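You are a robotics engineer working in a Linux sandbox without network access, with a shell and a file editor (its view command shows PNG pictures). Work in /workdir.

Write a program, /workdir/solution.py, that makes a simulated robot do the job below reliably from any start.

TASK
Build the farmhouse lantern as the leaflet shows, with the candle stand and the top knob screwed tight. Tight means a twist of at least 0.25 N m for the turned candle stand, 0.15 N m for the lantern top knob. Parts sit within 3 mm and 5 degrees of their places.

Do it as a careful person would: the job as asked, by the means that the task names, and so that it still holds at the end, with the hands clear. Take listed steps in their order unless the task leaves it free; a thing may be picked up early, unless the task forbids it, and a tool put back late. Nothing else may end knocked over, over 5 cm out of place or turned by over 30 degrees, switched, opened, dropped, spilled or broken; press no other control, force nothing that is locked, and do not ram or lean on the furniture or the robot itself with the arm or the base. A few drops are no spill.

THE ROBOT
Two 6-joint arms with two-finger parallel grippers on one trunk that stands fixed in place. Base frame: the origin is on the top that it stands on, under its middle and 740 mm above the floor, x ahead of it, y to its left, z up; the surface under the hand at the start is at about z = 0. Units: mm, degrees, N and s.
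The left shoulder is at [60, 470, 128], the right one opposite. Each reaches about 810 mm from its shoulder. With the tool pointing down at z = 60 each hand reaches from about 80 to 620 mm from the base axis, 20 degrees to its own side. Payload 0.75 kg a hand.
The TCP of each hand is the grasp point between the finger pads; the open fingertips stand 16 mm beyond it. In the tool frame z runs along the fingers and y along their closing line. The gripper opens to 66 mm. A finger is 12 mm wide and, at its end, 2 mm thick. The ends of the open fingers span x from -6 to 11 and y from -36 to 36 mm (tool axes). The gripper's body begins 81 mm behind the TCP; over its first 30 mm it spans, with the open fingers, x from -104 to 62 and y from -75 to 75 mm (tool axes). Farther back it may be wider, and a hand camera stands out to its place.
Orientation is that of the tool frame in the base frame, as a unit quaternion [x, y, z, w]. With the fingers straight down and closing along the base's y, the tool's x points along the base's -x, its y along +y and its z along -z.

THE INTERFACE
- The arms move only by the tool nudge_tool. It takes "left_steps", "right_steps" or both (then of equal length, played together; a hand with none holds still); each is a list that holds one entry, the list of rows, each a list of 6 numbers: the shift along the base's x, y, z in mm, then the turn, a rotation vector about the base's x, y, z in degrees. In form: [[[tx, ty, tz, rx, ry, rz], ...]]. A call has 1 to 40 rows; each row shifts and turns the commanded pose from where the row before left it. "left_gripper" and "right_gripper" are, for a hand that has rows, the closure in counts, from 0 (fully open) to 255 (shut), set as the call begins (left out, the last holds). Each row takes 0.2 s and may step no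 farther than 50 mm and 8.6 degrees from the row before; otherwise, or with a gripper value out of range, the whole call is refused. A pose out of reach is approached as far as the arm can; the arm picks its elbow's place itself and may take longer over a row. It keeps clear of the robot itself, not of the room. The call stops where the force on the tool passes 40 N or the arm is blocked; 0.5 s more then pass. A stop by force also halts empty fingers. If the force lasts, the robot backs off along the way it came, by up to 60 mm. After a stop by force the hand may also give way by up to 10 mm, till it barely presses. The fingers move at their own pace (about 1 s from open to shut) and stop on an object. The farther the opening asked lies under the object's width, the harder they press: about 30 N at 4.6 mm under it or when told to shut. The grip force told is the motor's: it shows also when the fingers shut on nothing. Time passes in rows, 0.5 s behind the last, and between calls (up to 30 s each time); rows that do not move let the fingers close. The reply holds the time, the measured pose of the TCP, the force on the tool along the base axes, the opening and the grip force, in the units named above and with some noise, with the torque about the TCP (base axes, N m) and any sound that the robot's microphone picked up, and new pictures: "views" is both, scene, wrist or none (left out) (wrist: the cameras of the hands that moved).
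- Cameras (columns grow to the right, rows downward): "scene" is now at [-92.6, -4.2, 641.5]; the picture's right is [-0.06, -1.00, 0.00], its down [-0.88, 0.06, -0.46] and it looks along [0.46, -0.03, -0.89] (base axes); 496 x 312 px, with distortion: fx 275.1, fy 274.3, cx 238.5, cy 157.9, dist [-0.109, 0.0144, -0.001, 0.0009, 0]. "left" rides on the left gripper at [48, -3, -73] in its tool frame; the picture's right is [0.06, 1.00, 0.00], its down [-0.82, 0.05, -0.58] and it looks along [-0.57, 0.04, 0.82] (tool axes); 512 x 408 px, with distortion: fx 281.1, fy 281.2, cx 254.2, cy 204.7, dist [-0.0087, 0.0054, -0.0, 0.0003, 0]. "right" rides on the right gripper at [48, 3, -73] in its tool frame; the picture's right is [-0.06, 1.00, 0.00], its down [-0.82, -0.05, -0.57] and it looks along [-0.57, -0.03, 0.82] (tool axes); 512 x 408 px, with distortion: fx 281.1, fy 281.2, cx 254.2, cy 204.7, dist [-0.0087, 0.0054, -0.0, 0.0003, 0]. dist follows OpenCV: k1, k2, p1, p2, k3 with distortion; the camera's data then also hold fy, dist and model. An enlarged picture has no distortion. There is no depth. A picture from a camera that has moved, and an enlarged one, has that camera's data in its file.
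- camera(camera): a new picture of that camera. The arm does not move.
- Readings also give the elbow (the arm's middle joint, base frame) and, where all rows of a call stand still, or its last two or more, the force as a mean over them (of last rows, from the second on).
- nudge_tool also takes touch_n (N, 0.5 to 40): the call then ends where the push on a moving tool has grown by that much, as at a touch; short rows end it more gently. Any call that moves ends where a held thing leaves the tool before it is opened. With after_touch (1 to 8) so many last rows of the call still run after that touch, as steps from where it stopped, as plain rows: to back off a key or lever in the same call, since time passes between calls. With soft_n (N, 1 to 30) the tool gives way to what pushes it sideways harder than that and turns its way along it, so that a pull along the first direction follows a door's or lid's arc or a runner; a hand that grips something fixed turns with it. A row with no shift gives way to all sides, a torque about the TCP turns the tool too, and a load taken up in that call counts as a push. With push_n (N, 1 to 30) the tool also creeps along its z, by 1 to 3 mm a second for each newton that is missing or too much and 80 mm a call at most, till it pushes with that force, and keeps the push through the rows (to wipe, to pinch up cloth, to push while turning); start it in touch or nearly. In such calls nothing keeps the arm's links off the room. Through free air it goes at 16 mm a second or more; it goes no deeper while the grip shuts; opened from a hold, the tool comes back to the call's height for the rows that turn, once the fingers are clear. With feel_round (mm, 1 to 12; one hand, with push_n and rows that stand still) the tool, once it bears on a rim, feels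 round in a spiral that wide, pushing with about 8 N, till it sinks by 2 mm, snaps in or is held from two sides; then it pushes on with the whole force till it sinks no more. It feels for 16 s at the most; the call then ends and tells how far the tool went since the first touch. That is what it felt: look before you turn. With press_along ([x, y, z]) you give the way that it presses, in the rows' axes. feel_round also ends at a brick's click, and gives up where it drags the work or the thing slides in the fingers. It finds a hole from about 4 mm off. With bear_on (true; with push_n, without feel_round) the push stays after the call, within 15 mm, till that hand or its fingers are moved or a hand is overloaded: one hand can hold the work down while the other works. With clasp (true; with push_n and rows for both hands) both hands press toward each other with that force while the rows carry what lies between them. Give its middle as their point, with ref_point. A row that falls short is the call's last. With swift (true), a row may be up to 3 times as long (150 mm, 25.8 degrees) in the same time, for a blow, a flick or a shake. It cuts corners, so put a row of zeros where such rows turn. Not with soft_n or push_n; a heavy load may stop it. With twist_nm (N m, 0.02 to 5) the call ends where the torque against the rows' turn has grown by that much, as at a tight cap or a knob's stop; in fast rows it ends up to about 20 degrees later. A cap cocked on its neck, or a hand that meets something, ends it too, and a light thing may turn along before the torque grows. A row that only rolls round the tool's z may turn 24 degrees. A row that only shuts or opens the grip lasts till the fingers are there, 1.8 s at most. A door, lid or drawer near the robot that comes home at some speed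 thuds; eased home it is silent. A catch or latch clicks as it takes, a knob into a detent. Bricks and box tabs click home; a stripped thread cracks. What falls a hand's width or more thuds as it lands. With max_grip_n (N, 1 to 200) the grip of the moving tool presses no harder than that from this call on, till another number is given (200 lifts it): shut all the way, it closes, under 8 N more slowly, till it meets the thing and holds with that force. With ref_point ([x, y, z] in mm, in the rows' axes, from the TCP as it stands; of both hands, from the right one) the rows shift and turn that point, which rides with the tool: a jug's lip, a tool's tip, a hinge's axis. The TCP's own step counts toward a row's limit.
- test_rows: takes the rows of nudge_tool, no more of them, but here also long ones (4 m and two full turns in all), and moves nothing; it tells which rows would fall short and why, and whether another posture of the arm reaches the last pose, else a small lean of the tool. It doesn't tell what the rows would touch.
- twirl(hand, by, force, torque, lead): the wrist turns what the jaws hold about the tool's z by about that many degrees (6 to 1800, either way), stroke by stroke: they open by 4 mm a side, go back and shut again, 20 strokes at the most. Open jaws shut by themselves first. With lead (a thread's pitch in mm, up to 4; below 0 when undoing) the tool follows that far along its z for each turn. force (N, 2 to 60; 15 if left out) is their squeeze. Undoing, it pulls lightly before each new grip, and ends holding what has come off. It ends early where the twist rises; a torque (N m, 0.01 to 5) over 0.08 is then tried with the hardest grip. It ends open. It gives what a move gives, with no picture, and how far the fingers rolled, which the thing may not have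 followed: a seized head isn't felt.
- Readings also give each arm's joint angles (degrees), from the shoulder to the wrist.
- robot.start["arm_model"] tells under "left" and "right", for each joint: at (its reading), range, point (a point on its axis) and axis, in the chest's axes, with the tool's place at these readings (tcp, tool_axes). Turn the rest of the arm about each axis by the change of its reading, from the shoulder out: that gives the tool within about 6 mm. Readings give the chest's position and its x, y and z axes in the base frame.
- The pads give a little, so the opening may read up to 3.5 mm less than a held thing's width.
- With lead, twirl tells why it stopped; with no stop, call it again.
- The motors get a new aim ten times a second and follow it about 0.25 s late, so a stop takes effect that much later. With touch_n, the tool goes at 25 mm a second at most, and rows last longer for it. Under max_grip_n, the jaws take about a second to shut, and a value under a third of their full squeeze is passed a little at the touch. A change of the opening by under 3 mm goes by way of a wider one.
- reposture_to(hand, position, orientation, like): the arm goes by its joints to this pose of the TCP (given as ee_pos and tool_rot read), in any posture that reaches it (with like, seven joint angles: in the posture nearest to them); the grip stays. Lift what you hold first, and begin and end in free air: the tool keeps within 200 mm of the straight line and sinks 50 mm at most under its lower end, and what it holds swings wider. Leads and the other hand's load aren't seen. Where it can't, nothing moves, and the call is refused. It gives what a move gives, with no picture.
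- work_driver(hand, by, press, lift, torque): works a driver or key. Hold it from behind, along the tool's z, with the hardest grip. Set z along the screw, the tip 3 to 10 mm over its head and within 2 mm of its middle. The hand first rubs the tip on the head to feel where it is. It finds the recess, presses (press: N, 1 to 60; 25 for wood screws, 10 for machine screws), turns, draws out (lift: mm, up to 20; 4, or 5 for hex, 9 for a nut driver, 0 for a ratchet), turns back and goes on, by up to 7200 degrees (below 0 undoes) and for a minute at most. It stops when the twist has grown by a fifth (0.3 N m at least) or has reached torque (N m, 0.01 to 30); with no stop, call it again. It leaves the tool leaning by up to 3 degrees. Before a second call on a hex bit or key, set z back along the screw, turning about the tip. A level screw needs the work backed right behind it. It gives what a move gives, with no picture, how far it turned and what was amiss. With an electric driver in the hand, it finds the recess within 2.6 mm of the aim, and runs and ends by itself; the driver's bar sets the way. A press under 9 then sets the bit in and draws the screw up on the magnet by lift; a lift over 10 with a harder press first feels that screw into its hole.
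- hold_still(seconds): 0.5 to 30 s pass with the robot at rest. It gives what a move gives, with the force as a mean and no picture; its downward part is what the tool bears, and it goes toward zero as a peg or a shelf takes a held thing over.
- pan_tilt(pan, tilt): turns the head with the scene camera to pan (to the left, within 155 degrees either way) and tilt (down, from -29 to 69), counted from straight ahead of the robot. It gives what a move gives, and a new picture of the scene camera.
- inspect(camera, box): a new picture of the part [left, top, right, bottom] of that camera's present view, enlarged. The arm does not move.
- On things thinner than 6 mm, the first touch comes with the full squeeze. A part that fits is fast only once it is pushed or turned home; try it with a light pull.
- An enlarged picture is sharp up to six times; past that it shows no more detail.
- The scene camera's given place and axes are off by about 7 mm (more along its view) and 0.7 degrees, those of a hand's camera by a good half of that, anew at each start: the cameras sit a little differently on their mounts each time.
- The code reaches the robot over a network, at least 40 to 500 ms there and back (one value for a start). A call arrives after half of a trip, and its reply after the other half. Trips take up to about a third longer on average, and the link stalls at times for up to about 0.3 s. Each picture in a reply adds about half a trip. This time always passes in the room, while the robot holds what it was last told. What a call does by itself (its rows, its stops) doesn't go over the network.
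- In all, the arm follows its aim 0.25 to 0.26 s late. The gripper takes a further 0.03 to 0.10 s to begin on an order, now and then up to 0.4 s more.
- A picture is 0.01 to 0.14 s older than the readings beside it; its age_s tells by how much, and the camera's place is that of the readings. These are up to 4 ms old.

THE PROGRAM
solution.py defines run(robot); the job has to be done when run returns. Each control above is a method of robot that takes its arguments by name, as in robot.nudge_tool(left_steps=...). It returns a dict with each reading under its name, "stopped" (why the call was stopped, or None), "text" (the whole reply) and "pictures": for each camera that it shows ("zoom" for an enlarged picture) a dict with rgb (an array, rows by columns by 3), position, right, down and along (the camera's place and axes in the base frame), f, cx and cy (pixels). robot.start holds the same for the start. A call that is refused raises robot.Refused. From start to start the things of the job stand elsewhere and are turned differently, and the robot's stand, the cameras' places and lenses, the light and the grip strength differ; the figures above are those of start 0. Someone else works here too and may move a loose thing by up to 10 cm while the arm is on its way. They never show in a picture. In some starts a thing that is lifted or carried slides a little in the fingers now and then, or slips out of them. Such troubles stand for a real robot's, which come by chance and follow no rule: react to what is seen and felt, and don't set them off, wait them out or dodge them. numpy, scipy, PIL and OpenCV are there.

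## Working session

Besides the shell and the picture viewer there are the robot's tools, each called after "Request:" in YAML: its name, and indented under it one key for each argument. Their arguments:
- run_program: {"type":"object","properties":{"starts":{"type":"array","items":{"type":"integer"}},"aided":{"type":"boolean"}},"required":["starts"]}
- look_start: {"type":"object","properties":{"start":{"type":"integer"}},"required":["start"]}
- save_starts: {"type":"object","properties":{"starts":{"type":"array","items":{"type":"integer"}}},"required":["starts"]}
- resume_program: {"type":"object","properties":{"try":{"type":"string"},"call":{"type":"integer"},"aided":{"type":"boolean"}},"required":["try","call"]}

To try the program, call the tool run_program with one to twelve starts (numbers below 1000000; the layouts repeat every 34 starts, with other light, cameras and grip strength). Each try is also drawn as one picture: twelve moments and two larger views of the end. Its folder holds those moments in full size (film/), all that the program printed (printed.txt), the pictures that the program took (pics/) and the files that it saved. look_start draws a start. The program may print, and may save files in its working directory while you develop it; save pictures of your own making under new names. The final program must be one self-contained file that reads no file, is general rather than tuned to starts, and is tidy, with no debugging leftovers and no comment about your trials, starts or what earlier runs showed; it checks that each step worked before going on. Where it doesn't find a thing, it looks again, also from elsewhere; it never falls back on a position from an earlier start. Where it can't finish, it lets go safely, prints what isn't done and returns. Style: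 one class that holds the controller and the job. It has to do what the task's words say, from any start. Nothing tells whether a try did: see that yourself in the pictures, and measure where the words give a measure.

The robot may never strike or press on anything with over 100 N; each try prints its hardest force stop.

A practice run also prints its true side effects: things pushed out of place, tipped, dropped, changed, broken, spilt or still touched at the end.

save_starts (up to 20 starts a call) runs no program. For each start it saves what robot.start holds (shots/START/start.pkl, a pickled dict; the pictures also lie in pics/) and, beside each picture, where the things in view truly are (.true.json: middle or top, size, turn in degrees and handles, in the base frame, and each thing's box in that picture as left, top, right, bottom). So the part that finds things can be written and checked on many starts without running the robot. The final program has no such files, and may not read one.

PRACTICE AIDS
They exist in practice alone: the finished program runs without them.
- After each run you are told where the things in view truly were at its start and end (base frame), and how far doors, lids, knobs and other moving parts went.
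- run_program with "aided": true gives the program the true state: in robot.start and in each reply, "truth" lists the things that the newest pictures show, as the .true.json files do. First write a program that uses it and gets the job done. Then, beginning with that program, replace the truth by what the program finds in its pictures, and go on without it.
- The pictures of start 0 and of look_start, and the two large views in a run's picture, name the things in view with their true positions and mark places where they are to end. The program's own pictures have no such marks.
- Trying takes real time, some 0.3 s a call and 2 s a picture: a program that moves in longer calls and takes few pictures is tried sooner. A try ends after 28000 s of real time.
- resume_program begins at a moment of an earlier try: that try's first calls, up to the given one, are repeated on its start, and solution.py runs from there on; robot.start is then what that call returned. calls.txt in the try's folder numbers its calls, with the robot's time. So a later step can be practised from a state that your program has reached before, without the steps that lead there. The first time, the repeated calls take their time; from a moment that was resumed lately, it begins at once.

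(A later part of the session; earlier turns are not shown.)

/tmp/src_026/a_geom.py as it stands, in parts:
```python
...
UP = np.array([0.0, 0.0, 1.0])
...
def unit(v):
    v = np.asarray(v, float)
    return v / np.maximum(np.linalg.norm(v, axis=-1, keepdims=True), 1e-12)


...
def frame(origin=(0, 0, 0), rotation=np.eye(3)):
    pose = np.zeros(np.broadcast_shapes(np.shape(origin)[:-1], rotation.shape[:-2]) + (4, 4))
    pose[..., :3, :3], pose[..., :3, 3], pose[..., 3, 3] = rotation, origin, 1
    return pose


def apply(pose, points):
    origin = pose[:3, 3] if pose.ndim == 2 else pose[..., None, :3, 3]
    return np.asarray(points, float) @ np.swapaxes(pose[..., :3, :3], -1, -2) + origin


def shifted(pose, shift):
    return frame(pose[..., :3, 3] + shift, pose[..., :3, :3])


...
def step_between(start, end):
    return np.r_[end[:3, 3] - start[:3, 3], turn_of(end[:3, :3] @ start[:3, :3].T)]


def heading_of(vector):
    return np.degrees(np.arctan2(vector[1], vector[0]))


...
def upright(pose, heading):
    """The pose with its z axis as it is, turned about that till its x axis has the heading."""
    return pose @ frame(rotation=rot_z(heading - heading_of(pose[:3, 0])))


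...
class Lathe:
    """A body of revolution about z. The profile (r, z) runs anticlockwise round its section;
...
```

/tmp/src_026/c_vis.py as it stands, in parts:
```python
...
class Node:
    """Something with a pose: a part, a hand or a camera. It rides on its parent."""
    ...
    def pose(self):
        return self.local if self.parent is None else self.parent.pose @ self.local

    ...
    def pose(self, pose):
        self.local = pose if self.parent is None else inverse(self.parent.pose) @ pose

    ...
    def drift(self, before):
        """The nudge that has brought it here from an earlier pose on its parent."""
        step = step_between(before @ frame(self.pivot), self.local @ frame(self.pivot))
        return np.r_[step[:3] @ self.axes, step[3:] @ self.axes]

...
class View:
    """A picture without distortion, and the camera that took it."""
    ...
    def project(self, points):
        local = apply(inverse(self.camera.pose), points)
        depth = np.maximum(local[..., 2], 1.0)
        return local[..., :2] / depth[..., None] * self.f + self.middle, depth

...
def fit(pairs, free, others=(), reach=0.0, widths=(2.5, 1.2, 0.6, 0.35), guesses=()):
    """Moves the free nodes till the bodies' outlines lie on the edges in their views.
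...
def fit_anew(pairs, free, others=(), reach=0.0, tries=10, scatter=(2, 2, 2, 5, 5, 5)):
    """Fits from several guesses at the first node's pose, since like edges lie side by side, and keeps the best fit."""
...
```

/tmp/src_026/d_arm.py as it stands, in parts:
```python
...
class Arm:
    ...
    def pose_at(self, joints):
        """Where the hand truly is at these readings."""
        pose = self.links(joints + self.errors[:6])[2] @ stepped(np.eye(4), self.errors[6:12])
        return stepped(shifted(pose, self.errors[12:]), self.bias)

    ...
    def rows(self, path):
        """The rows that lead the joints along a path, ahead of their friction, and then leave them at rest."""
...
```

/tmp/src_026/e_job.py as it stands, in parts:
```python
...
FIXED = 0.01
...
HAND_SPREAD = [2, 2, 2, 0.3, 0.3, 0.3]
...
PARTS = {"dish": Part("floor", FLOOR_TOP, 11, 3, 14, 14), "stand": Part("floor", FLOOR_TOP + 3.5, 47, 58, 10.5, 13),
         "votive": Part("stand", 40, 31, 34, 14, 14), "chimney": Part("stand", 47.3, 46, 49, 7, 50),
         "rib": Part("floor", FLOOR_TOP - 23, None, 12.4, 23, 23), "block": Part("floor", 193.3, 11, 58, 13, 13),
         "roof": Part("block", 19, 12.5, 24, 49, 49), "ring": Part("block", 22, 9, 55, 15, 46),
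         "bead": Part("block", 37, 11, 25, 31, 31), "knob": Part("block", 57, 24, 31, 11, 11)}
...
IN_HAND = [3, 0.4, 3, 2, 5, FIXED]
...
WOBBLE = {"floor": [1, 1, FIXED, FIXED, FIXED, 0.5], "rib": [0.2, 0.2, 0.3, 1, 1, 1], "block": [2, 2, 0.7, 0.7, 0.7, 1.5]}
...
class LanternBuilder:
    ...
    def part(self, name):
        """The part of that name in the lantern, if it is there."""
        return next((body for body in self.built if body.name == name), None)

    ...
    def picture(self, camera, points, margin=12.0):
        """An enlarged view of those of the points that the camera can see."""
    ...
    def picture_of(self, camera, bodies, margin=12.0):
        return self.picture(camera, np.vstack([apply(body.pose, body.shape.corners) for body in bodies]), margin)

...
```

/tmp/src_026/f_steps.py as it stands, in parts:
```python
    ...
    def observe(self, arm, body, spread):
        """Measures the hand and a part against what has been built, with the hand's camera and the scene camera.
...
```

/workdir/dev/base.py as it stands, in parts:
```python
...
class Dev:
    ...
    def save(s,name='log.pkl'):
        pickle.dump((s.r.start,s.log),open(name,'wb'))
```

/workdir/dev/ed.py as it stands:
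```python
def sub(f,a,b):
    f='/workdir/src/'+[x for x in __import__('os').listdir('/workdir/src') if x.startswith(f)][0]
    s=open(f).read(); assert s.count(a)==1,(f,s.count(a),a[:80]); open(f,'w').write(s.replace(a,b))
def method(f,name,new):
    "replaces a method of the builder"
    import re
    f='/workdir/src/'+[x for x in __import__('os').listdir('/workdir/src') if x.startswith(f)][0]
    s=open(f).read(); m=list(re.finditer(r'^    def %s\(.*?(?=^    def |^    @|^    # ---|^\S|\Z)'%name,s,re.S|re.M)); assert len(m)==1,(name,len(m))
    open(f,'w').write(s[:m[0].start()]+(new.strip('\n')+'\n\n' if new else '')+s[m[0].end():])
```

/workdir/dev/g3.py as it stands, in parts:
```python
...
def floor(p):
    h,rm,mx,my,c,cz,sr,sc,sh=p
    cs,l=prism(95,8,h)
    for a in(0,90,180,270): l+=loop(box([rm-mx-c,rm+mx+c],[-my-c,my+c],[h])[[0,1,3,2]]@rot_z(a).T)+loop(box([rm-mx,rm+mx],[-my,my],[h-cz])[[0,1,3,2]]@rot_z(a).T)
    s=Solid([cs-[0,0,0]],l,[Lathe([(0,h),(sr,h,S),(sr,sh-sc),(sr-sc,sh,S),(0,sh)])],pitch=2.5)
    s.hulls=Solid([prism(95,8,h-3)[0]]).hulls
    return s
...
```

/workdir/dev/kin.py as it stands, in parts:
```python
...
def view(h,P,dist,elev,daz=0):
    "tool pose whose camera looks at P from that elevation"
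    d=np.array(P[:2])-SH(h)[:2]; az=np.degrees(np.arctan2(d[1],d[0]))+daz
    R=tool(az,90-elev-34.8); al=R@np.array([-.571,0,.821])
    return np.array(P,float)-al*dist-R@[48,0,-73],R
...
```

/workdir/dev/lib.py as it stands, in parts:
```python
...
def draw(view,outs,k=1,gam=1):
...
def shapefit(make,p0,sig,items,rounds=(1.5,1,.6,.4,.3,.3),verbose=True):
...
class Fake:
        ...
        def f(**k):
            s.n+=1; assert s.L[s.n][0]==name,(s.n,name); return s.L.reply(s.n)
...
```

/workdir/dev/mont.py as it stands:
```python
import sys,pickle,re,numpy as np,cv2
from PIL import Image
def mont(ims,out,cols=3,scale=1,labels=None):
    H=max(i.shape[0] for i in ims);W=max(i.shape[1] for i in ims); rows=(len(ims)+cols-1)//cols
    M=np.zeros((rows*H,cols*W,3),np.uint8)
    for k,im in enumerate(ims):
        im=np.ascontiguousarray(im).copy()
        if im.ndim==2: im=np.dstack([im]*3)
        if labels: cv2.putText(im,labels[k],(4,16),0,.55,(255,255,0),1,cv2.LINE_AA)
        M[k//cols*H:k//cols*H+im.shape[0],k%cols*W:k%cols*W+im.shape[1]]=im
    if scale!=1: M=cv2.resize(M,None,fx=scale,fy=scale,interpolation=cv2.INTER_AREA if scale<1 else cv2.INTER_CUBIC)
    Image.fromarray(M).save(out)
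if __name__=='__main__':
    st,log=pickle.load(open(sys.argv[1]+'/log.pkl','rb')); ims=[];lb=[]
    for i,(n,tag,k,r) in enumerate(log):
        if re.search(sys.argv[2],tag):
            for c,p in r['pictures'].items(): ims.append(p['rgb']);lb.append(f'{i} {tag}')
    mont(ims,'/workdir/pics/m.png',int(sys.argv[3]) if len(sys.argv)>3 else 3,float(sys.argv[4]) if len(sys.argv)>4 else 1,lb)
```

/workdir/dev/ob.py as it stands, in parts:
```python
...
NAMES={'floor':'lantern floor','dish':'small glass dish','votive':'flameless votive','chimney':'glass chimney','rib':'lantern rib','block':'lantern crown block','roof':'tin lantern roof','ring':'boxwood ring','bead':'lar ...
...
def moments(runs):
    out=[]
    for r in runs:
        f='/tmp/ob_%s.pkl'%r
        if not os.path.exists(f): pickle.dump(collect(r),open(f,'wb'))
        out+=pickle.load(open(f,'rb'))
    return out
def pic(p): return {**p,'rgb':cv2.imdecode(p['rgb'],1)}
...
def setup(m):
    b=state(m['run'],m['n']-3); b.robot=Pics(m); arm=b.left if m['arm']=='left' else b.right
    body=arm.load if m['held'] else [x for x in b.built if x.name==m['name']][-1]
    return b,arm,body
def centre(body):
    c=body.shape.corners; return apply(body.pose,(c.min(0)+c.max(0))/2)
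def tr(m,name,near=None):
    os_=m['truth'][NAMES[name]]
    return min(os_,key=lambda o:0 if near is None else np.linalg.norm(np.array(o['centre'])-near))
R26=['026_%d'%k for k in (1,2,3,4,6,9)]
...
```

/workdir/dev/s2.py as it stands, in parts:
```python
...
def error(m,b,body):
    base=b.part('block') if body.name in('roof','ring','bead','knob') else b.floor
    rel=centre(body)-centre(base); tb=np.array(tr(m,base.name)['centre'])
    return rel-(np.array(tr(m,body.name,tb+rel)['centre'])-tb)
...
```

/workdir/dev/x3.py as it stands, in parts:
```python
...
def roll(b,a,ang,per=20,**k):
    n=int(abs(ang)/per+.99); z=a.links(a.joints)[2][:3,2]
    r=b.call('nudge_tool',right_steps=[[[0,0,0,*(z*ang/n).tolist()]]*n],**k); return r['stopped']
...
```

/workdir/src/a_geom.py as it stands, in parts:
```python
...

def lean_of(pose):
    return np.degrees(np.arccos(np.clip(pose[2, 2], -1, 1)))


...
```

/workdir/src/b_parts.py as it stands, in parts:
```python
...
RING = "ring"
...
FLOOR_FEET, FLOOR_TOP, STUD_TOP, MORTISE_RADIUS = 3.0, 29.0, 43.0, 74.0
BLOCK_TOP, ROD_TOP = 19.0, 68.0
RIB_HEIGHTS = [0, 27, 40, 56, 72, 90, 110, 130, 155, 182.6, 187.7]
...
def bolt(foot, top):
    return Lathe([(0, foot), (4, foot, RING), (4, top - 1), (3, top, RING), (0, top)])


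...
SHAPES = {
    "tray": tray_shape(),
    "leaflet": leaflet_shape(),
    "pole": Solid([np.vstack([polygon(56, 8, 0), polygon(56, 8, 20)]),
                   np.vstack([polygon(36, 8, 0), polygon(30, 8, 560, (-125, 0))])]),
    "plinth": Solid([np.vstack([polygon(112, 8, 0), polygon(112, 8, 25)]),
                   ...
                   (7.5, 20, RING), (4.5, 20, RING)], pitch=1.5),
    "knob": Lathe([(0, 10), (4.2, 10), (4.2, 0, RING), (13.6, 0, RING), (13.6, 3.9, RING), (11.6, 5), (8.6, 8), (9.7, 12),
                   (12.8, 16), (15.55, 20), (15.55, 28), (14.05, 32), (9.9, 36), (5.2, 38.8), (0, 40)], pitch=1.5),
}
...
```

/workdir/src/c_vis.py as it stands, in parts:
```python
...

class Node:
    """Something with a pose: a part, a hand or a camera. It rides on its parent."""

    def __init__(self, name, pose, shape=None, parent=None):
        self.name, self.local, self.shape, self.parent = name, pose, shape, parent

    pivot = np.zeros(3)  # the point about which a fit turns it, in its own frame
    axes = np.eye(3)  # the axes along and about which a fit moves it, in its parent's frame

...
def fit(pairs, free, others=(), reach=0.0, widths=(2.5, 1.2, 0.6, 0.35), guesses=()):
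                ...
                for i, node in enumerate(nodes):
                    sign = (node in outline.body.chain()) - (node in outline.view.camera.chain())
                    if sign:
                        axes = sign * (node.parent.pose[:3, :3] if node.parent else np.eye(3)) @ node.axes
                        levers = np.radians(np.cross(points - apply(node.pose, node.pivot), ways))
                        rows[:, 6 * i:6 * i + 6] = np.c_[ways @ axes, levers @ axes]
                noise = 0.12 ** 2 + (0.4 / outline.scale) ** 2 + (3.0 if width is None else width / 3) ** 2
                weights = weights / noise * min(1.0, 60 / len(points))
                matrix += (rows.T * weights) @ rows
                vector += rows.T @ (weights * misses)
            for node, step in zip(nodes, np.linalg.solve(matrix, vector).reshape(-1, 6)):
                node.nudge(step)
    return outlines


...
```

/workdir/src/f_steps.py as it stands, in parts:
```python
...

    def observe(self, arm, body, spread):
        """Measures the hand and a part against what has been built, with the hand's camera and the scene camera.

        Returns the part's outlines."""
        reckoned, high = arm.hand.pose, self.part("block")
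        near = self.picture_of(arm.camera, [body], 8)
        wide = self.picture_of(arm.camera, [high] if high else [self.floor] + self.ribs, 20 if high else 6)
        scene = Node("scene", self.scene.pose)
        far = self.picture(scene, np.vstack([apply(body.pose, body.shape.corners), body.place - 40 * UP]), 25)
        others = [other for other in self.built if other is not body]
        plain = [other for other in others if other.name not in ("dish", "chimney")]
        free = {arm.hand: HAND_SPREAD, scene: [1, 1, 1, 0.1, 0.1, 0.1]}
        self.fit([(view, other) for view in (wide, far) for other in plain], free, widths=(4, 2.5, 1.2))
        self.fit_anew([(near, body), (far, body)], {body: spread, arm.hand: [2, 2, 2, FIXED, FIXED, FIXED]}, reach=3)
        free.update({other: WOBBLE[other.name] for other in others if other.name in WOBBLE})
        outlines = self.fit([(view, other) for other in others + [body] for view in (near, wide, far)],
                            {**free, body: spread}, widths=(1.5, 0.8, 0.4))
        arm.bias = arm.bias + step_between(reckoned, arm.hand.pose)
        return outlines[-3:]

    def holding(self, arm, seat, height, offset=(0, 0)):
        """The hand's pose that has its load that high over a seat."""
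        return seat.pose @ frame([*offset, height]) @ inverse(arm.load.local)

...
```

```bash
cd /workdir/dev && cat > s3.py <<'EOF'
from s2 import *
import lib
m=[m for m in moments([sys.argv[1]]) if m['n']==int(sys.argv[2])][0]
b,arm,body=setup(m)
for x in b.built:
    if x.name in('block','roof','ring','bead') and x is not body: x.local=upright(frame(PARTS[x.name].seat*UP),heading_of(x.local[:3,0]))
arm.bias=np.zeros(6); arm.hand.pose=arm.pose_at(arm.joints)
h0=arm.hand.pose; l0=body.local; b0=b.part('block').local
print('sight hand',unit(body.middle-arm.camera.place),'scene',unit(body.middle-b.scene.place),'e0',error(m,b,body), 'local',body.local[:3,3],apply(body.local,PARTS[body.name].grip*UP))
last=[]
for nm in('fit','fit_anew'):
    def g(s,pairs,free,nm=nm,f=getattr(LanternBuilder,nm),**k):
        o=f(s,pairs,free,**k); last[:]=o
        print(nm,'e',error(m,b,body),'hand',step_between(h0,arm.hand.pose),'body',body.drift(l0),'block',b.part('block').drift(b0),[x.drift(b.scene.pose) for x in free if x.name=='scene'])
        print('    ',' '.join('%s:%s %.2f/%d'%(x.view.camera.name[0],x.body.name[:3],x.support,len(x.points)) for x in o if len(x.points)>5))
        return o
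    setattr(LanternBuilder,nm,g)
b.observe(arm,body,IN_HAND)
vs=list({o.view:1 for o in last})
mont([draw(v,last) for v in vs],'/workdir/pics/m.png',3,1.15)
EOF
python3 s3.py 026_9 724
```

```text
sight hand [ 0.31 -0.78 -0.55] scene [ 0.73  0.09 -0.68] e0 [-0.72  2.77  2.33] local [14.89  0.07 32.46] [ 3.12  0.14 11.54]
fit e [-0.38  2.82  1.2 ] hand [ 0.42  0.04 -1.12  0.03  0.29  0.  ] body [0. 0. 0. 0. 0. 0.] block [0. 0. 0. 0. 0. 0.] [array([-0.17,  0.11, -0.95,  0.04,  0.07,  0.01])]
     l:roo 0.87/78 l:rin 0.55/74 l:bea 0.83/66 s:blo 0.56/9 s:roo 0.94/96 s:rin 0.56/96 s:bea 0.79/87
fit_anew e [-3.15  0.42  2.29] hand [-2.26 -2.62  0.04  0.03  0.29  0.  ] body [-0.15 -0.   -0.07 -0.07  1.94 -0.  ] block [0. 0. 0. 0. 0. 0.] []
     l:kno 0.99/131 s:kno 0.93/83
fit e [-3.39  0.5   2.48] hand [-3.64 -2.47  0.5  -0.1  -0.31 -0.02] body [ 0.01  0.01 -0.16 -0.14  2.16 -0.  ] block [ 0.84 -0.06  0.2  -0.08 -0.29 -0.19] [array([ 0.38,  0.09, -1.47,  0.05,  0.13,  0.01])]
     s:blo 0.50/6 l:roo 0.78/18 l:roo 0.61/79 s:roo 0.94/95 l:rin 0.59/17 l:rin 0.52/75 s:rin 0.53/95 l:bea 0.60/47 l:bea 0.55/73 s:bea 0.83/83 l:kno 0.99/130 l:kno 0.98/114 s:kno 0.93/85
```

View /workdir/pics/m.png

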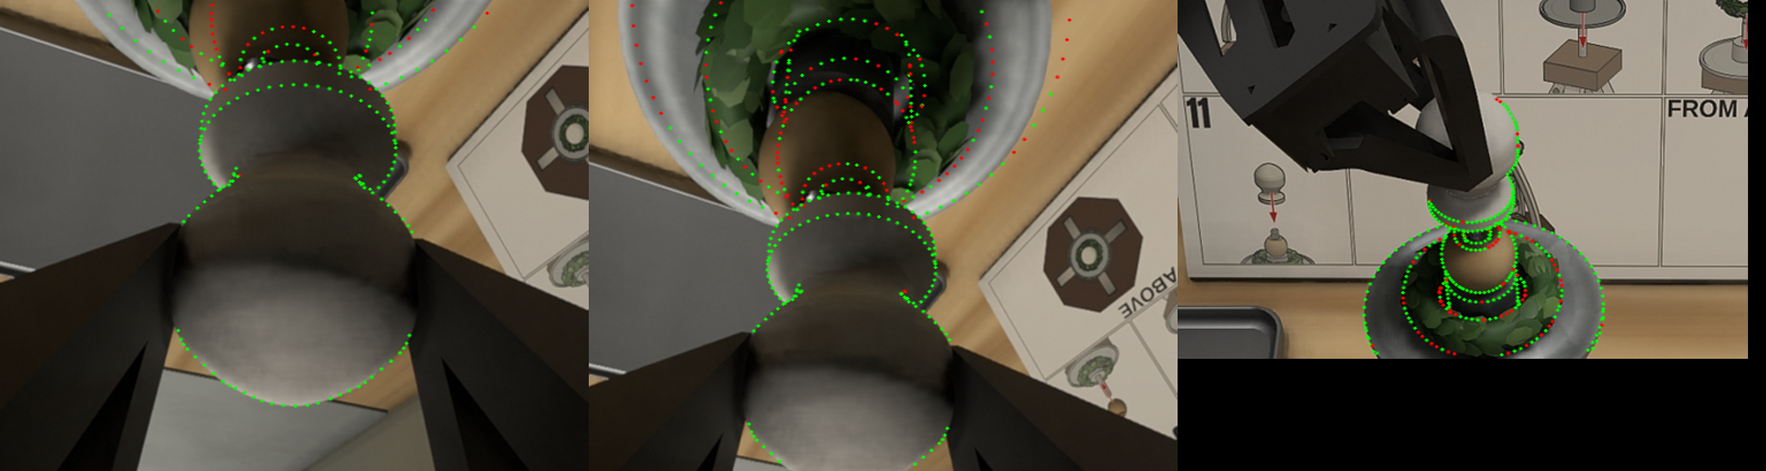

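```bash
cd /workdir/dev && cat > s4.py <<'EOF'
from ob import *
import lib
M=moments(R26)
def scaled(name):
    sh=SHAPES[name]
    def make(p):
        return Lathe([(r*p[0]/100,z*p[1]/100)+((RING,) if s else ()) for (r,z),s in zip(sh.profile,sh.sharp)],clear=sh.clear,pitch=1.5)
    return make
_O=Outline; hand={}
class O2(_O):
    def __init__(s,v,b,o=()): _O.__init__(s,v,b,hand.get(id(b),o))
lib.Outline=O2
for name in sys.argv[1].split(','):
  for run in R26:
    it=[]
    for m in [m for m in M if m['name']==name and m['run']==run and NAMES[name] in m['fresh']][:8]:
        b,arm,body=setup(m); v=View(pic(m['pics'][2]),Node('scene',b.scene.pose))
        x=Node(name,body.pose,body.shape); x.pivot=body.shape.middle
        t=np.array(tr(m,name)['centre'])-np.array(tr(m,'floor')['centre'])*[1,1,0]+b.floor.place
        x.pose=shifted(x.pose,t-centre(x)); hand[id(x)]=[arm.hand]+[y for y in b.built if y is not body]
        o=fit([(v,x)],{x:[2,2,2,2,2,.01]},reach=3)[0]
        if o.support>.6 and len(o.points)>25: it.append((v,x,[.5,.5,.5,1,1,.01]))
    if not it: continue
    p,outs=shapefit(scaled(name),[100,100],[5,5],it,rounds=(.8,.6,.4,.3,.3),verbose=False); print(name,run,len(it),p,np.round([o.support for o in outs],2))
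    keep=outs
mont([draw(o.view,[o],1) for o in keep[:6]],'/workdir/pics/m.png',3,1.1)
EOF
time python3 s4.py stand,votive,chimney,roof,bead,knob
```

```text
stand 026_1 4 [99.86 99.2 ] [0.96 0.93 0.94 0.9 ]
stand 026_2 4 [ 99.88 100.53] [0.91 0.86 0.88 0.87]
stand 026_3 4 [ 99.59 102.01] [0.82 0.78 0.86 0.83]
stand 026_4 4 [ 99.24 100.7 ] [0.84 0.79 0.81 0.86]
stand 026_6 4 [ 99.55 100.94] [1.   0.96 0.91 0.89]
stand 026_9 4 [ 99.57 101.15] [0.83 0.8  0.85 0.83]
votive 026_1 3 [100.18  99.28] [0.98 0.98 0.92]
votive 026_2 1 [ 99.71 100.52] [0.95]
votive 026_3 1 [ 99.21 100.18] [0.9]
votive 026_6 1 [101.09  98.21] [0.9]
chimney 026_1 4 [100.42 100.56] [0.88 0.93 0.91 0.71]
chimney 026_2 3 [100.38  99.71] [0.68 0.71 0.91]
chimney 026_3 5 [100.44  99.91] [0.95 0.94 0.93 0.96 0.85]
chimney 026_4 4 [100.38  99.36] [0.69 0.71 0.66 0.84]
chimney 026_6 4 [100.28  99.09] [0.92 0.95 0.87 0.77]
chimney 026_9 4 [100.46 100.  ] [0.91 0.89 0.98 0.96]
roof 026_1 3 [100.01 100.65] [0.96 1.   0.95]
roof 026_2 3 [100.03 100.29] [0.91 0.91 0.97]
roof 026_3 3 [100.24 101.67] [0.88 0.94 0.71]
roof 026_4 3 [99.93 99.88] [0.88 0.87 0.97]
roof 026_6 3 [ 99.94 100.96] [0.97 0.96 0.99]
roof 026_9 3 [ 99.83 100.39] [0.96 0.97 0.94]
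bead 026_1 1 [100.01  99.23] [0.8]
bead 026_2 3 [ 99.74 100.55] [0.88 0.87 0.81]
bead 026_6 1 [ 99.14 100.81] [0.8]
bead 026_9 2 [ 99.92 100.29] [0.86 0.78]
knob 026_1 6 [101.67 102.32] [0.98 0.98 0.97 0.87 0.89 0.89]
knob 026_2 8 [101.86 100.32] [0.91 0.87 0.93 0.81 0.9  0.82 0.88 0.86]
knob 026_6 7 [101.78 102.48] [0.88 0.97 0.98 0.89 1.   1.   1.  ]
knob 026_9 8 [102.08 100.47] [0.91 0.97 0.92 0.96 0.95 0.93 0.94 0.93]
real	0m21.059s
user	0m18.910s
sys	0m0.533s
```

```bash
cd /workdir/dev && cat > s5.py <<'EOF'
from ob import *
import lib
M=moments(R26); name=sys.argv[1]
_O=Outline; hand={}
class O2(_O):
    def __init__(s,v,b,o=()): _O.__init__(s,v,b,hand.get(id(b),o))
lib.Outline=O2
it=[]
ms=[m for m in M if m['name']==name and NAMES[name] in m['fresh']]
for m in ms[::max(1,len(ms)//30)]:
    b,arm,body=setup(m)
    for k in (0,2):
        v=View(pic(m['pics'][k]),Node('c',(b.scene if k else arm.camera).pose))
        x=Node(name,body.pose,body.shape); x.pivot=body.shape.middle
        t=np.array(tr(m,name)['centre'])-np.array(tr(m,'floor')['centre'])*[1,1,0]+b.floor.place
        if k: x.pose=shifted(x.pose,t-centre(x))
        hand[id(x)]=[arm.hand]+[y for y in b.built if y is not body and k]
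        o=fit([(v,x)],{x:[2,2,2,2,2,.01]},reach=3 if name!='ring' else 0)[0]
        if o.support>.6 and len(o.points)>25: it.append((v,x,[.5,.5,.5,1,1,.01] if k else [3,3,3,3,3,.01]))
zs=[8,10,12,14,16,18,20,24,28,30,32,34,36,38,39.5]
def make(p):
    return Lathe([(0,10),(4.2,10),(4.2,0,RING),(p[0],0,RING),(p[0],p[1],RING),(p[2],6)]+[(p[3+i],z) for i,z in enumerate(zs)]+[(0,p[-1])],pitch=1.5)
p0=[14,4,11,9.1,9.2,10,11.3,12.9,14.6,15.7,16,15.8,15.4,14.3,12.6,10.2,7,3.5,41]; sig=[1]*19
p,outs=shapefit(make,p0,sig,it,rounds=(1.2,1,.8,.6,.4,.3,.3,.25,.25,.25),verbose=False); print(p)
mont([draw(o.view,[o]) for o in outs[::max(1,len(outs)//6)|1][:6]],'/workdir/pics/m.png',3,.9)
EOF
time python3 s5.py knob
```

```text
[13.88  3.99 11.27  9.29  9.2   9.94 11.14 12.66 14.45 15.52 15.9  15.88 15.54 14.64 13.02 10.99  8.24  5.25 41.13]
real	0m21.251s
user	0m19.881s
sys	0m1.174s
```

```bash
cd /workdir && python3 - <<'EOF'
import sys; sys.path.insert(0,'dev')
from ed import *
sub('b','''    "knob": Lathe([(0, 10), (4.2, 10), (4.2, 0, RING), (13.6, 0, RING), (13.6, 3.9, RING), (11.6, 5), (8.6, 8), (9.7, 12),
                   (12.8, 16), (15.55, 20), (15.55, 28), (14.05, 32), (9.9, 36), (5.2, 38.8), (0, 40)], pitch=1.5),''',
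'''    "knob": Lathe([(0, 10), (4.2, 10), (4.2, 0, RING), (13.9, 0, RING), (13.9, 4, RING), (11.3, 6), (9.1, 8.5), (9.9, 12),
                   (12.7, 16), (14.45, 18), (15.5, 20), (15.95, 24), (15.85, 28), (14.65, 32), (11, 36), (5.3, 39.4),
                   (0, 40.6)], pitch=1.5),''')
sub('c','''                matrix += (rows.T * weights) @ rows
                vector += rows.T @ (weights * misses)
''','''                swell = unit(((points - outline.body.middle) * ways).sum(axis=1)) * np.sqrt(len(points))
                coupling = rows.T @ (weights * swell)
                share = coupling / (weights @ swell ** 2 + 1 / SWELL ** 2)
                matrix += (rows.T * weights) @ rows - np.outer(share, coupling)
                vector += rows.T @ (weights * misses) - share * (weights * swell @ misses)
''')
sub('c','''class Node:''','''SWELL = 0.2  # how much wider or narrower a whole outline may look than it is; so its size tells little of its distance


class Node:''')
method('f','observe','''
    def observe(self, arm, body, spread):
        """Measures the hand and a part against what has been built, with the hand's camera and the scene camera.

        Returns the part's outlines."""
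        reckoned, high = arm.hand.pose, self.part("block")
        near = self.picture_of(arm.camera, [body], 8)
        wide = self.picture_of(arm.camera, [high] if high else [self.floor] + self.ribs, 20 if high else 6)
        scene = Node("scene", self.scene.pose)
        far = self.picture(scene, np.vstack([apply(body.pose, body.shape.corners), body.place - 40 * UP]), 25)
        others = [other for other in self.built if other is not body]
        plain = [other for other in others if other.name not in ("dish", "chimney", "ring")]
        free = {arm.hand: HAND_SPREAD, scene: [1, 1, 1, 0.1, 0.1, 0.1]}
        self.fit([(view, other) for view in (wide, far) for other in plain], free, widths=(4, 2.5, 1.2))
        arm.hand.axes = axes_along(body.middle - arm.camera.place)
        self.fit_anew([(near, body), (far, body)], {body: spread, arm.hand: [0.2, 0.2, 2, FIXED, FIXED, FIXED]}, reach=3)
        arm.hand.axes = np.eye(3)
        free.update({other: WOBBLE[other.name] for other in others if other.name in WOBBLE})
        outlines = self.fit([(view, other) for other in others + [body] for view in (near, wide, far)],
                            {**free, body: spread}, widths=(1.5, 0.8, 0.4))
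        arm.bias = arm.bias + step_between(reckoned, arm.hand.pose)
        return outlines[-3:]
''')
sub('a','''def lean_of(pose):''','''def axes_along(vector):
    """Axes whose third runs along the vector."""
    return np.roll(np.linalg.svd([vector])[2], -1, axis=0).T


def lean_of(pose):''')
EOF
cd dev; time python3 s2.py roof,ring,bead,knob nominal
```

```text
roof    1 n=12 before xy 1.0/4.2 | xy med 0.5 max 0.9  z mean -0.0 sd 0.4  mean xy [-0.1 -0. ] t 1.1
roof    0 n= 6 before xy 1.0/1.4 | xy med 0.5 max 0.9  z mean -0.3 sd 0.1  mean xy [-0.3  0.1] t 2.1
ring    1 n=51 before xy 2.0/6.7 | xy med 0.9 max 3.0  z mean -0.9 sd 0.9  mean xy [-0.1 -0.2] t 1.4
ring    0 n= 7 before xy 1.4/2.3 | xy med 0.9 max 2.1  z mean -0.9 sd 0.6  mean xy [-0.  -0.3] t 2.1
bead    1 n=19 before xy 2.5/7.9 | xy med 1.3 max 9.9  z mean 0.3 sd 2.5  mean xy [-1.2 -1.7] t 0.9
bead    0 n= 5 before xy 1.0/1.0 | xy med 0.8 max 3.3  z mean -4.9 sd 8.2  mean xy [-1.  0.] t 1.7
knob    1 n=29 before xy 3.0/6.2 | xy med 0.7 max 6.0  z mean 0.9 sd 2.7  mean xy [-0.   0.6] t 1.4
knob    0 n= 6 before xy 0.1/1.0 | xy med 0.5 max 0.8  z mean -0.2 sd 0.1  mean xy [0.4 0.1] t 1.6
   026_1 656 ring 1 [ 0.  -2.1 -0.7] [ 2.5 -1.6 -1.9] ag 0.71 lean 1/1 h 243 bl 0
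   026_1 750 knob 1 [-4.3  1.6 10. ] [-0.4  0.   4.9] ag 0.69 lean 1/1 h 286 bl 1
   026_2 552 bead 1 [-0.5 -1.3  0.9] [-1.4 -2.5  1.7] ag 0.96 lean 3/2 h 293 bl 0
   026_2 558 bead 1 [-1.9 -4.3  1.8] [-2.2 -4.   2.1] ag 0.90 lean 10/3 h 274 bl 0
   026_2 571 bead 1 [-3.8 -6.9 -5.7] [-4.7 -8.7 -9.5] ag 0.77 lean 9/9 h 280 bl 0
   026_2 700 knob 1 [2.  5.9 8.9] [-2.1  4.   5.3] ag 0.88 lean 1/1 h 284 bl 1
   026_4 858 ring 1 [ 2.5  3.1 -1.7] [-2.3 -1.4  1.7] ag 0.67 lean 4/3 h 309 bl 0
   026_4 895 bead 1 [-1.4 -0.  -0.1] [-2.2 -2.8  1.7] ag 0.96 lean 2/2 h 299 bl 0
   026_4 900 bead 1 [-2.2 -2.9  1.6] [-1.6 -2.1  1.2] ag 0.99 lean 12/4 h 271 bl 0
   026_4 912 bead 1 [-2.  -1.3  1.2] [-2.2 -3.3  2.8] ag 0.90 lean 11/19 h 275 bl 0
   026_4 924 bead 1 [-1.4 -1.8  1.6] [-2.  -4.2  1.2] ag 0.64 lean 3/31 h 274 bl 0
   026_6 965 ring 1 [-1.   1.9  1.8] [-2.3 -0.1  0.2] ag 0.82 lean 2/3 h 298 bl 0
   026_6 969 ring 1 [-0.2  1.6  0.5] [-2.5  0.6  1. ] ag 0.81 lean 0/2 h 274 bl 0
   026_6 1088 knob 1 [4.8 3.1 9. ] [4.7 3.8 9.9] ag 0.86 lean 2/2 h 285 bl 2
   026_9 678 bead 0 [ -1.  -0. -19.] [ -3.3  -0.3 -21.3] ag 0.67 lean 2/1 h 259 bl 0
   026_9 885 knob 1 [-1.5 -0.   9.8] [0.7 0.  5.7] ag 0.97 lean 1/1 h 285 bl 1
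   026_9 899 knob 1 [-1.6 -0.2 10.4] [-0.7  0.2  7. ] ag 0.97 lean 3/2 h 287 bl 2
real	1m40.114s
user	3m8.436s
sys	0m0.546s
```

```bash
cd /workdir/dev && python3 s3.py 026_4 895; cp ../pics/m.png /tmp/a.png; python3 s3.py 026_2 558; python3 -c "
from PIL import Image
a=Image.open('/tmp/a.png'); b=Image.open('/workdir/pics/m.png'); c=Image.new('RGB',(a.width,a.height*2)); c.paste(a,(0,0)); c.paste(b,(0,a.height)); c.resize((c.width*4//5,c.height*4//5)).save('/workdir/pics/m.png')"
```

```text
sight hand [ 0.47  0.85 -0.24] scene [ 0.72  0.2  -0.67] e0 [-1.41 -0.03 -0.1 ] local [12.59  0.16 17.46] [ 4.14  0.09 10.41]
fit e [-1.33 -1.7   0.69] hand [ 0.06 -1.66  0.79 -0.09 -0.12 -0.  ] body [0. 0. 0. 0. 0. 0.] block [0. 0. 0. 0. 0. 0.] [array([ 0.49, -0.08,  0.37,  0.03, -0.04, -0.01])]
     r:blo 0.97/35 r:roo 0.50/6 s:blo 0.40/42 s:roo 0.85/74
fit_anew e [-1.13 -1.38  0.67] hand [ 0.06 -1.66  0.79 -0.09 -0.12 -0.  ] body [ 0.39 -0.   -0.02 -0.54  0.91 -0.  ] block [0. 0. 0. 0. 0. 0.] []
     r:bea 0.97/69
fit e [-2.21 -2.81  1.73] hand [-0.7  -2.79  1.73 -0.09 -0.05  0.  ] body [ 0.55 -0.02 -0.07 -0.48  0.69 -0.  ] block [-0.03  0.61 -0.17  0.5  -0.3   0.  ] [array([ 0.55,  0.13,  0.48,  0.04, -0.05, -0.  ])]
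     r:blo 0.97/36 s:blo 0.57/51 r:roo 0.88/8 s:roo 0.84/75 s:rin 0.62/39 r:bea 0.96/69 r:bea 0.97/69
sight hand [ 0.39  0.88 -0.29] scene [ 0.7   0.21 -0.69] e0 [-1.95 -4.34  1.79] local [14.42  0.52 14.83] [6.49 0.54 7.21]
fit e [-2.66 -4.58  1.63] hand [-0.74 -0.18 -0.15 -0.32 -0.18 -0.  ] body [0. 0. 0. 0. 0. 0.] block [0. 0. 0. 0. 0. 0.] [array([ 0.11,  0.04, -0.4 , -0.01,  0.02,  0.01])]
     r:blo 0.83/54 r:roo 0.87/79 s:rib 0.80/10 s:blo 0.67/36 s:roo 0.85/108
fit_anew e [-2.75 -4.13  1.8 ] hand [-0.74 -0.18 -0.15 -0.32 -0.18 -0.  ] body [ 0.52  0.27  0.19 -0.46  9.15  0.  ] block [0. 0. 0. 0. 0. 0.] []
     r:bea 0.89/64
fit e [-2.19 -3.97  2.12] hand [-1.05 -1.1   0.73 -0.36 -0.2  -0.  ] body [ 2.02 -0.14 -0.3  -1.04 10.56 -0.04] block [-0.02  0.08 -0.01 -0.26 -0.1  -0.16] [array([ 0.25,  0.12, -0.54, -0.01,  0.01,  0.01])]
     s:rib 1.00/10 r:blo 0.96/25 r:blo 0.98/54 s:blo 0.68/37 r:roo 0.67/79 s:roo 0.86/109 r:rin 0.59/51 s:rin 0.62/87 r:bea 0.90/62 r:bea 0.90/62
```

View /workdir/pics/m.png

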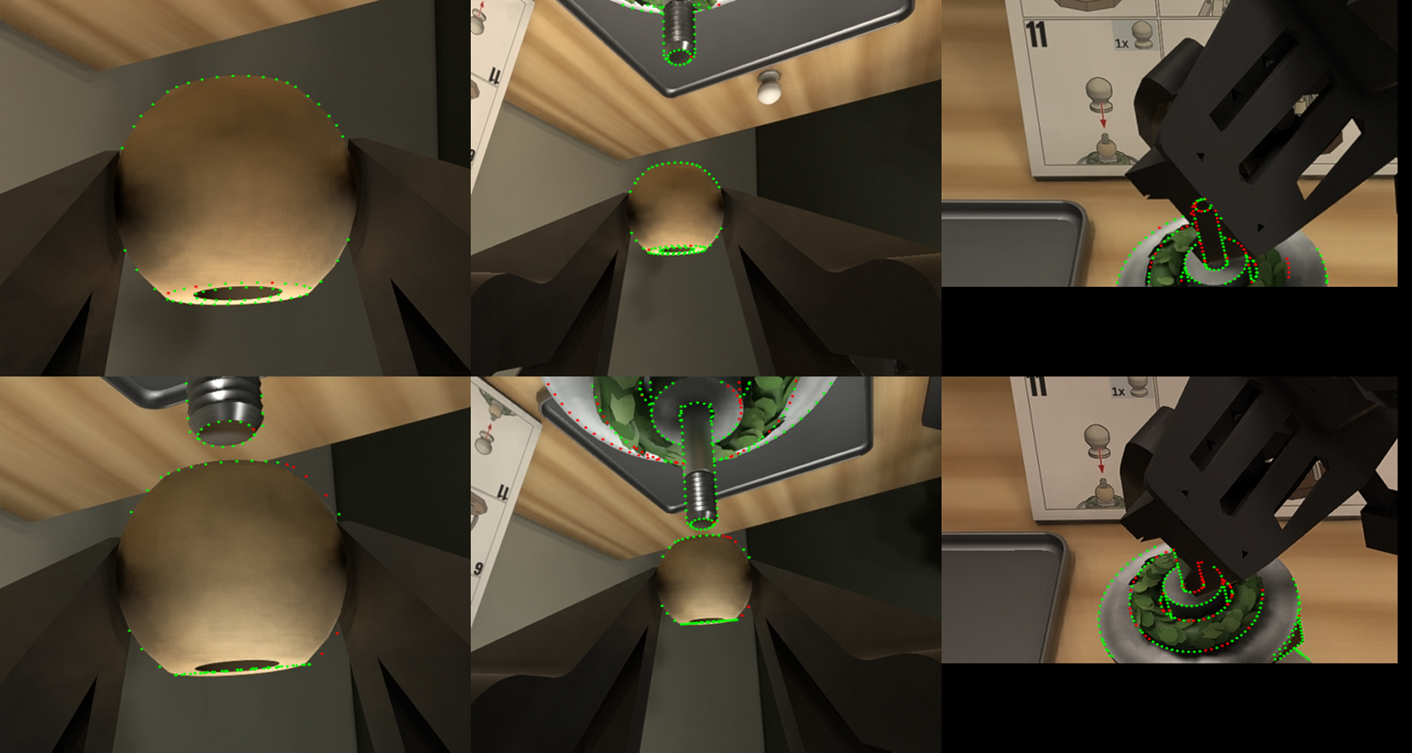

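```bash
cd /workdir/dev && cat > s6.py <<'EOF'
from ob import *
M=moments(R26); ims=[]
for m in [m for m in M if m['name'] in('bead','ring','roof') and m['held']][::9][:8]:
    b,arm,body=setup(m); v=View(pic(m['pics'][1]),arm.camera)
    c=v.project(apply(b.part('block').pose,[0,0,52]))[0]; s=v.f/np.linalg.norm(arm.camera.place-apply(b.part('block').pose,[0,0,52]))
    k=14/s; A=np.array([[k,0,160-k*c[0]],[0,k,300-k*c[1]]]); ims.append(cv2.warpAffine(v.rgb,A,(320,600),flags=cv2.INTER_CUBIC))
mont(ims[:5],'/workdir/pics/m.png',5,1)
EOF
python3 s6.py
```

```text
(no output)
```

View /workdir/pics/m.png

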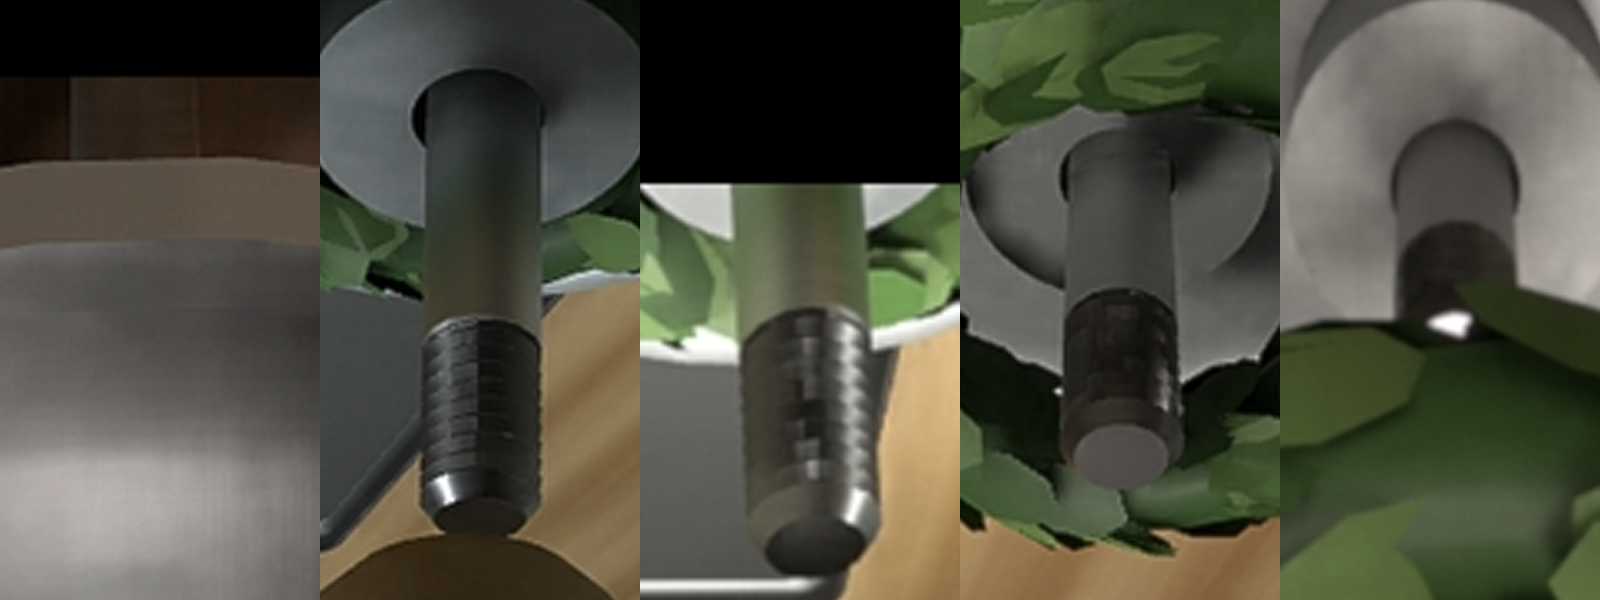

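```bash
cd /workdir/dev && cat > s7.py <<'EOF'
from ob import *
import lib
M=moments(R26); hand={}; it=[]
_O=Outline
for m in [m for m in M if m['name'] in('bead','ring') and m['held']]+[m for m in M if m['name'] in('roof','ring') and not m['held']]:
    b,arm,body=setup(m); roof,block=b.part('roof'),b.part('block')
    if not roof or not block: continue
    for k in (0,1):
        v=View(pic(m['pics'][k]),Node('c',arm.camera.pose))
        r=Node('roof',roof.pose,roof.shape); r.pivot=r.shape.middle
        scr=[arm.hand]+[y for y in b.bodies if y.name in('ring','bead','block')]
        o=fit_anew([(v,r)],{r:[3,3,3,1,1,.01]},scr,reach=4)[0]
        if o.support>.85 and len(o.points)>85:
            x=Node('rod',r.pose@frame(-19*UP),None); hand[id(x)]=[arm.hand,r]+[y for y in b.bodies if y.name in('ring','bead')]
            it.append((v,x,[.4,.4,.2,.3,.3,.01]))
print(len(it))
class O2(_O):
    def __init__(s,v,b,o=()): _O.__init__(s,v,b,hand.get(id(b),o))
lib.Outline=O2; lib.SWELL=.001
def make(p): return Lathe([(0,19),(p[0],19),(p[0],p[2],RING),(p[1],p[2]+.3),(p[1],p[3],RING),(p[4],p[5],RING),(0,p[5])],pitch=1.)
it2=[]
for v,x,f in it:
    x.shape=make([4,3.9,55,67,3,68])
    if len(O2(v,x).points)>40: it2.append((v,x,f))
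p,outs=shapefit(make,[4,3.9,55.5,67,3,68],[.3,.3,2,1,.5,1],it2,rounds=(1.,.8,.6,.4,.3,.3,.25,.25))
mont([draw(o.view,[o]) for o in outs[::max(1,len(outs)//6)][:6]],'/workdir/pics/m.png',3,.9)
EOF
time python3 s7.py
```

```text
75
[ 3.95  3.87 55.71 66.17  2.94 67.61] 
 sd [0.01 0.01 0.06 0.06 0.01 0.05] 
 support [0.97, 0.99, 0.99, 0.98, 0.99, 0.96, 0.86, 0.96, 0.95, 0.98, 0.98, 1.0, 0.98, 0.81, 0.98, 0.94, 0.7, 0.92, 0.96, 0.88, 0.89, 0.74, 0.95, 0.99, 0.94, 0.98, 0.97, 1.0, 0.98, 0.94, 1.0, 1.0, 0.97, 0.94, 0.94, 0.91, 0.97, 0.99, 0.97, 0.97, 0.97, 0.94, 0.95, 0.96, 0.95, 0.97, 0.98, 1.0, 0.99, 0.98, 0.61, 0.98, 0.96, 0.98, 0.97, 0.62, 0.99, 0.97, 1.0, 0.93, 0.97, 0.94, 0.98, 0.97, 1.0, 0.98, 0.98, 0.95, 0.99, 0.92]
real	1m5.868s
user	1m0.915s
sys	0m1.596s
```

```bash
cd /workdir && python3 - <<'EOF'
import sys; sys.path.insert(0,'dev')
from ed import *
sub('b','''    return Lathe([(0, foot), (4, foot, RING), (4, top - 1), (3, top, RING), (0, top)])''',
'''    return Lathe([(0, foot), (3.95, foot, RING), (3.95, top - 12, RING), (3.87, top - 11.7), (3.87, top - 1.5),
                  (2.95, top, RING), (0, top)], pitch=1.5)''')
sub('b','BLOCK_TOP, ROD_TOP = 19.0, 68.0','BLOCK_TOP, ROD_TOP = 19.0, 67.7')
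sub('c','''SWELL = 0.2  # how much wider or narrower a whole outline may look than it is; so its size tells little of its distance


''','')
sub('c','''                swell = unit(((points - outline.body.middle) * ways).sum(axis=1)) * np.sqrt(len(points))
                coupling = rows.T @ (weights * swell)
                share = coupling / (weights @ swell ** 2 + 1 / SWELL ** 2)
''','''                # a whole outline may look a little wider or narrower than it is, which says nothing of its distance
                swell = np.tanh(((points - outline.body.middle) * ways).sum(axis=1))
                coupling = rows.T @ (weights * swell)
                share = coupling / (weights @ swell ** 2 + (SW + 0.3 / outline.scale.mean()) ** -2)
''')
sub('c','class Node:','SW=float(__import__("os").environ.get("SW",.04))\nclass Node:')
EOF
cd dev; for s in 0.04 0.12; do SW=$s python3 s2.py bead,knob nominal; done
```

```text
bead    1 n=19 before xy 2.5/7.9 | xy med 1.0 max 2.5  z mean 0.3 sd 0.7  mean xy [-0.5 -0.4] t 1.1
bead    0 n= 5 before xy 1.0/1.0 | xy med 0.8 max 2.4  z mean -4.9 sd 8.6  mean xy [-0.8  0.1] t 1.7
knob    1 n=29 before xy 3.0/6.2 | xy med 0.7 max 7.4  z mean 0.7 sd 2.6  mean xy [-0.1  0.5] t 1.6
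knob    0 n= 6 before xy 0.1/1.0 | xy med 0.5 max 0.9  z mean -0.1 sd 0.1  mean xy [0.3 0.1] t 1.9
   026_4 912 bead 1 [-2.  -1.3  1.4] [-1.5 -1.9  2.1] ag 0.90 lean 13/19 h 275 bl 0
   026_4 924 bead 1 [-1.4 -1.8  1.7] [-1.4 -2.  -0.1] ag 0.79 lean 12/31 h 274 bl 0
   026_6 1088 knob 1 [4.8 3.1 9.2] [ 4.6  5.8 13.1] ag 0.89 lean 2/2 h 285 bl 2
   026_9 678 bead 0 [ -1.   -0.  -18.9] [ -2.4  -0.1 -22.2] ag 0.62 lean 6/1 h 259 bl 0
   026_9 899 knob 1 [-1.6 -0.2 10.6] [-0.1  0.4  5. ] ag 0.96 lean 2/2 h 287 bl 2
bead    1 n=19 before xy 2.5/7.9 | xy med 0.8 max 2.4  z mean 0.3 sd 0.7  mean xy [-0.4 -0.4] t 1.0
bead    0 n= 5 before xy 1.0/1.0 | xy med 0.8 max 2.5  z mean -4.9 sd 8.6  mean xy [-0.8  0. ] t 1.6
knob    1 n=29 before xy 3.0/6.2 | xy med 0.8 max 8.2  z mean 0.8 sd 2.8  mean xy [-0.1  0.6] t 1.4
knob    0 n= 6 before xy 0.1/1.0 | xy med 0.5 max 0.9  z mean -0.1 sd 0.1  mean xy [0.4 0.1] t 1.8
   026_4 912 bead 1 [-2.  -1.3  1.4] [-1.5 -1.8  2.1] ag 0.92 lean 13/19 h 275 bl 0
   026_6 1088 knob 1 [4.8 3.1 9.2] [ 5.5  6.1 14.2] ag 0.88 lean 3/2 h 285 bl 2
   026_6 1100 knob 1 [2.4 3.3 6.1] [-1.7  2.5  1.7] ag 0.88 lean 0/1 h 282 bl 1
   026_9 678 bead 0 [ -1.   -0.  -18.9] [ -2.5  -0.4 -22.1] ag 0.59 lean 4/1 h 259 bl 0
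   026_9 899 knob 1 [-1.6 -0.2 10.6] [-0.7  0.3  5.7] ag 0.96 lean 2/2 h 287 bl 2
```

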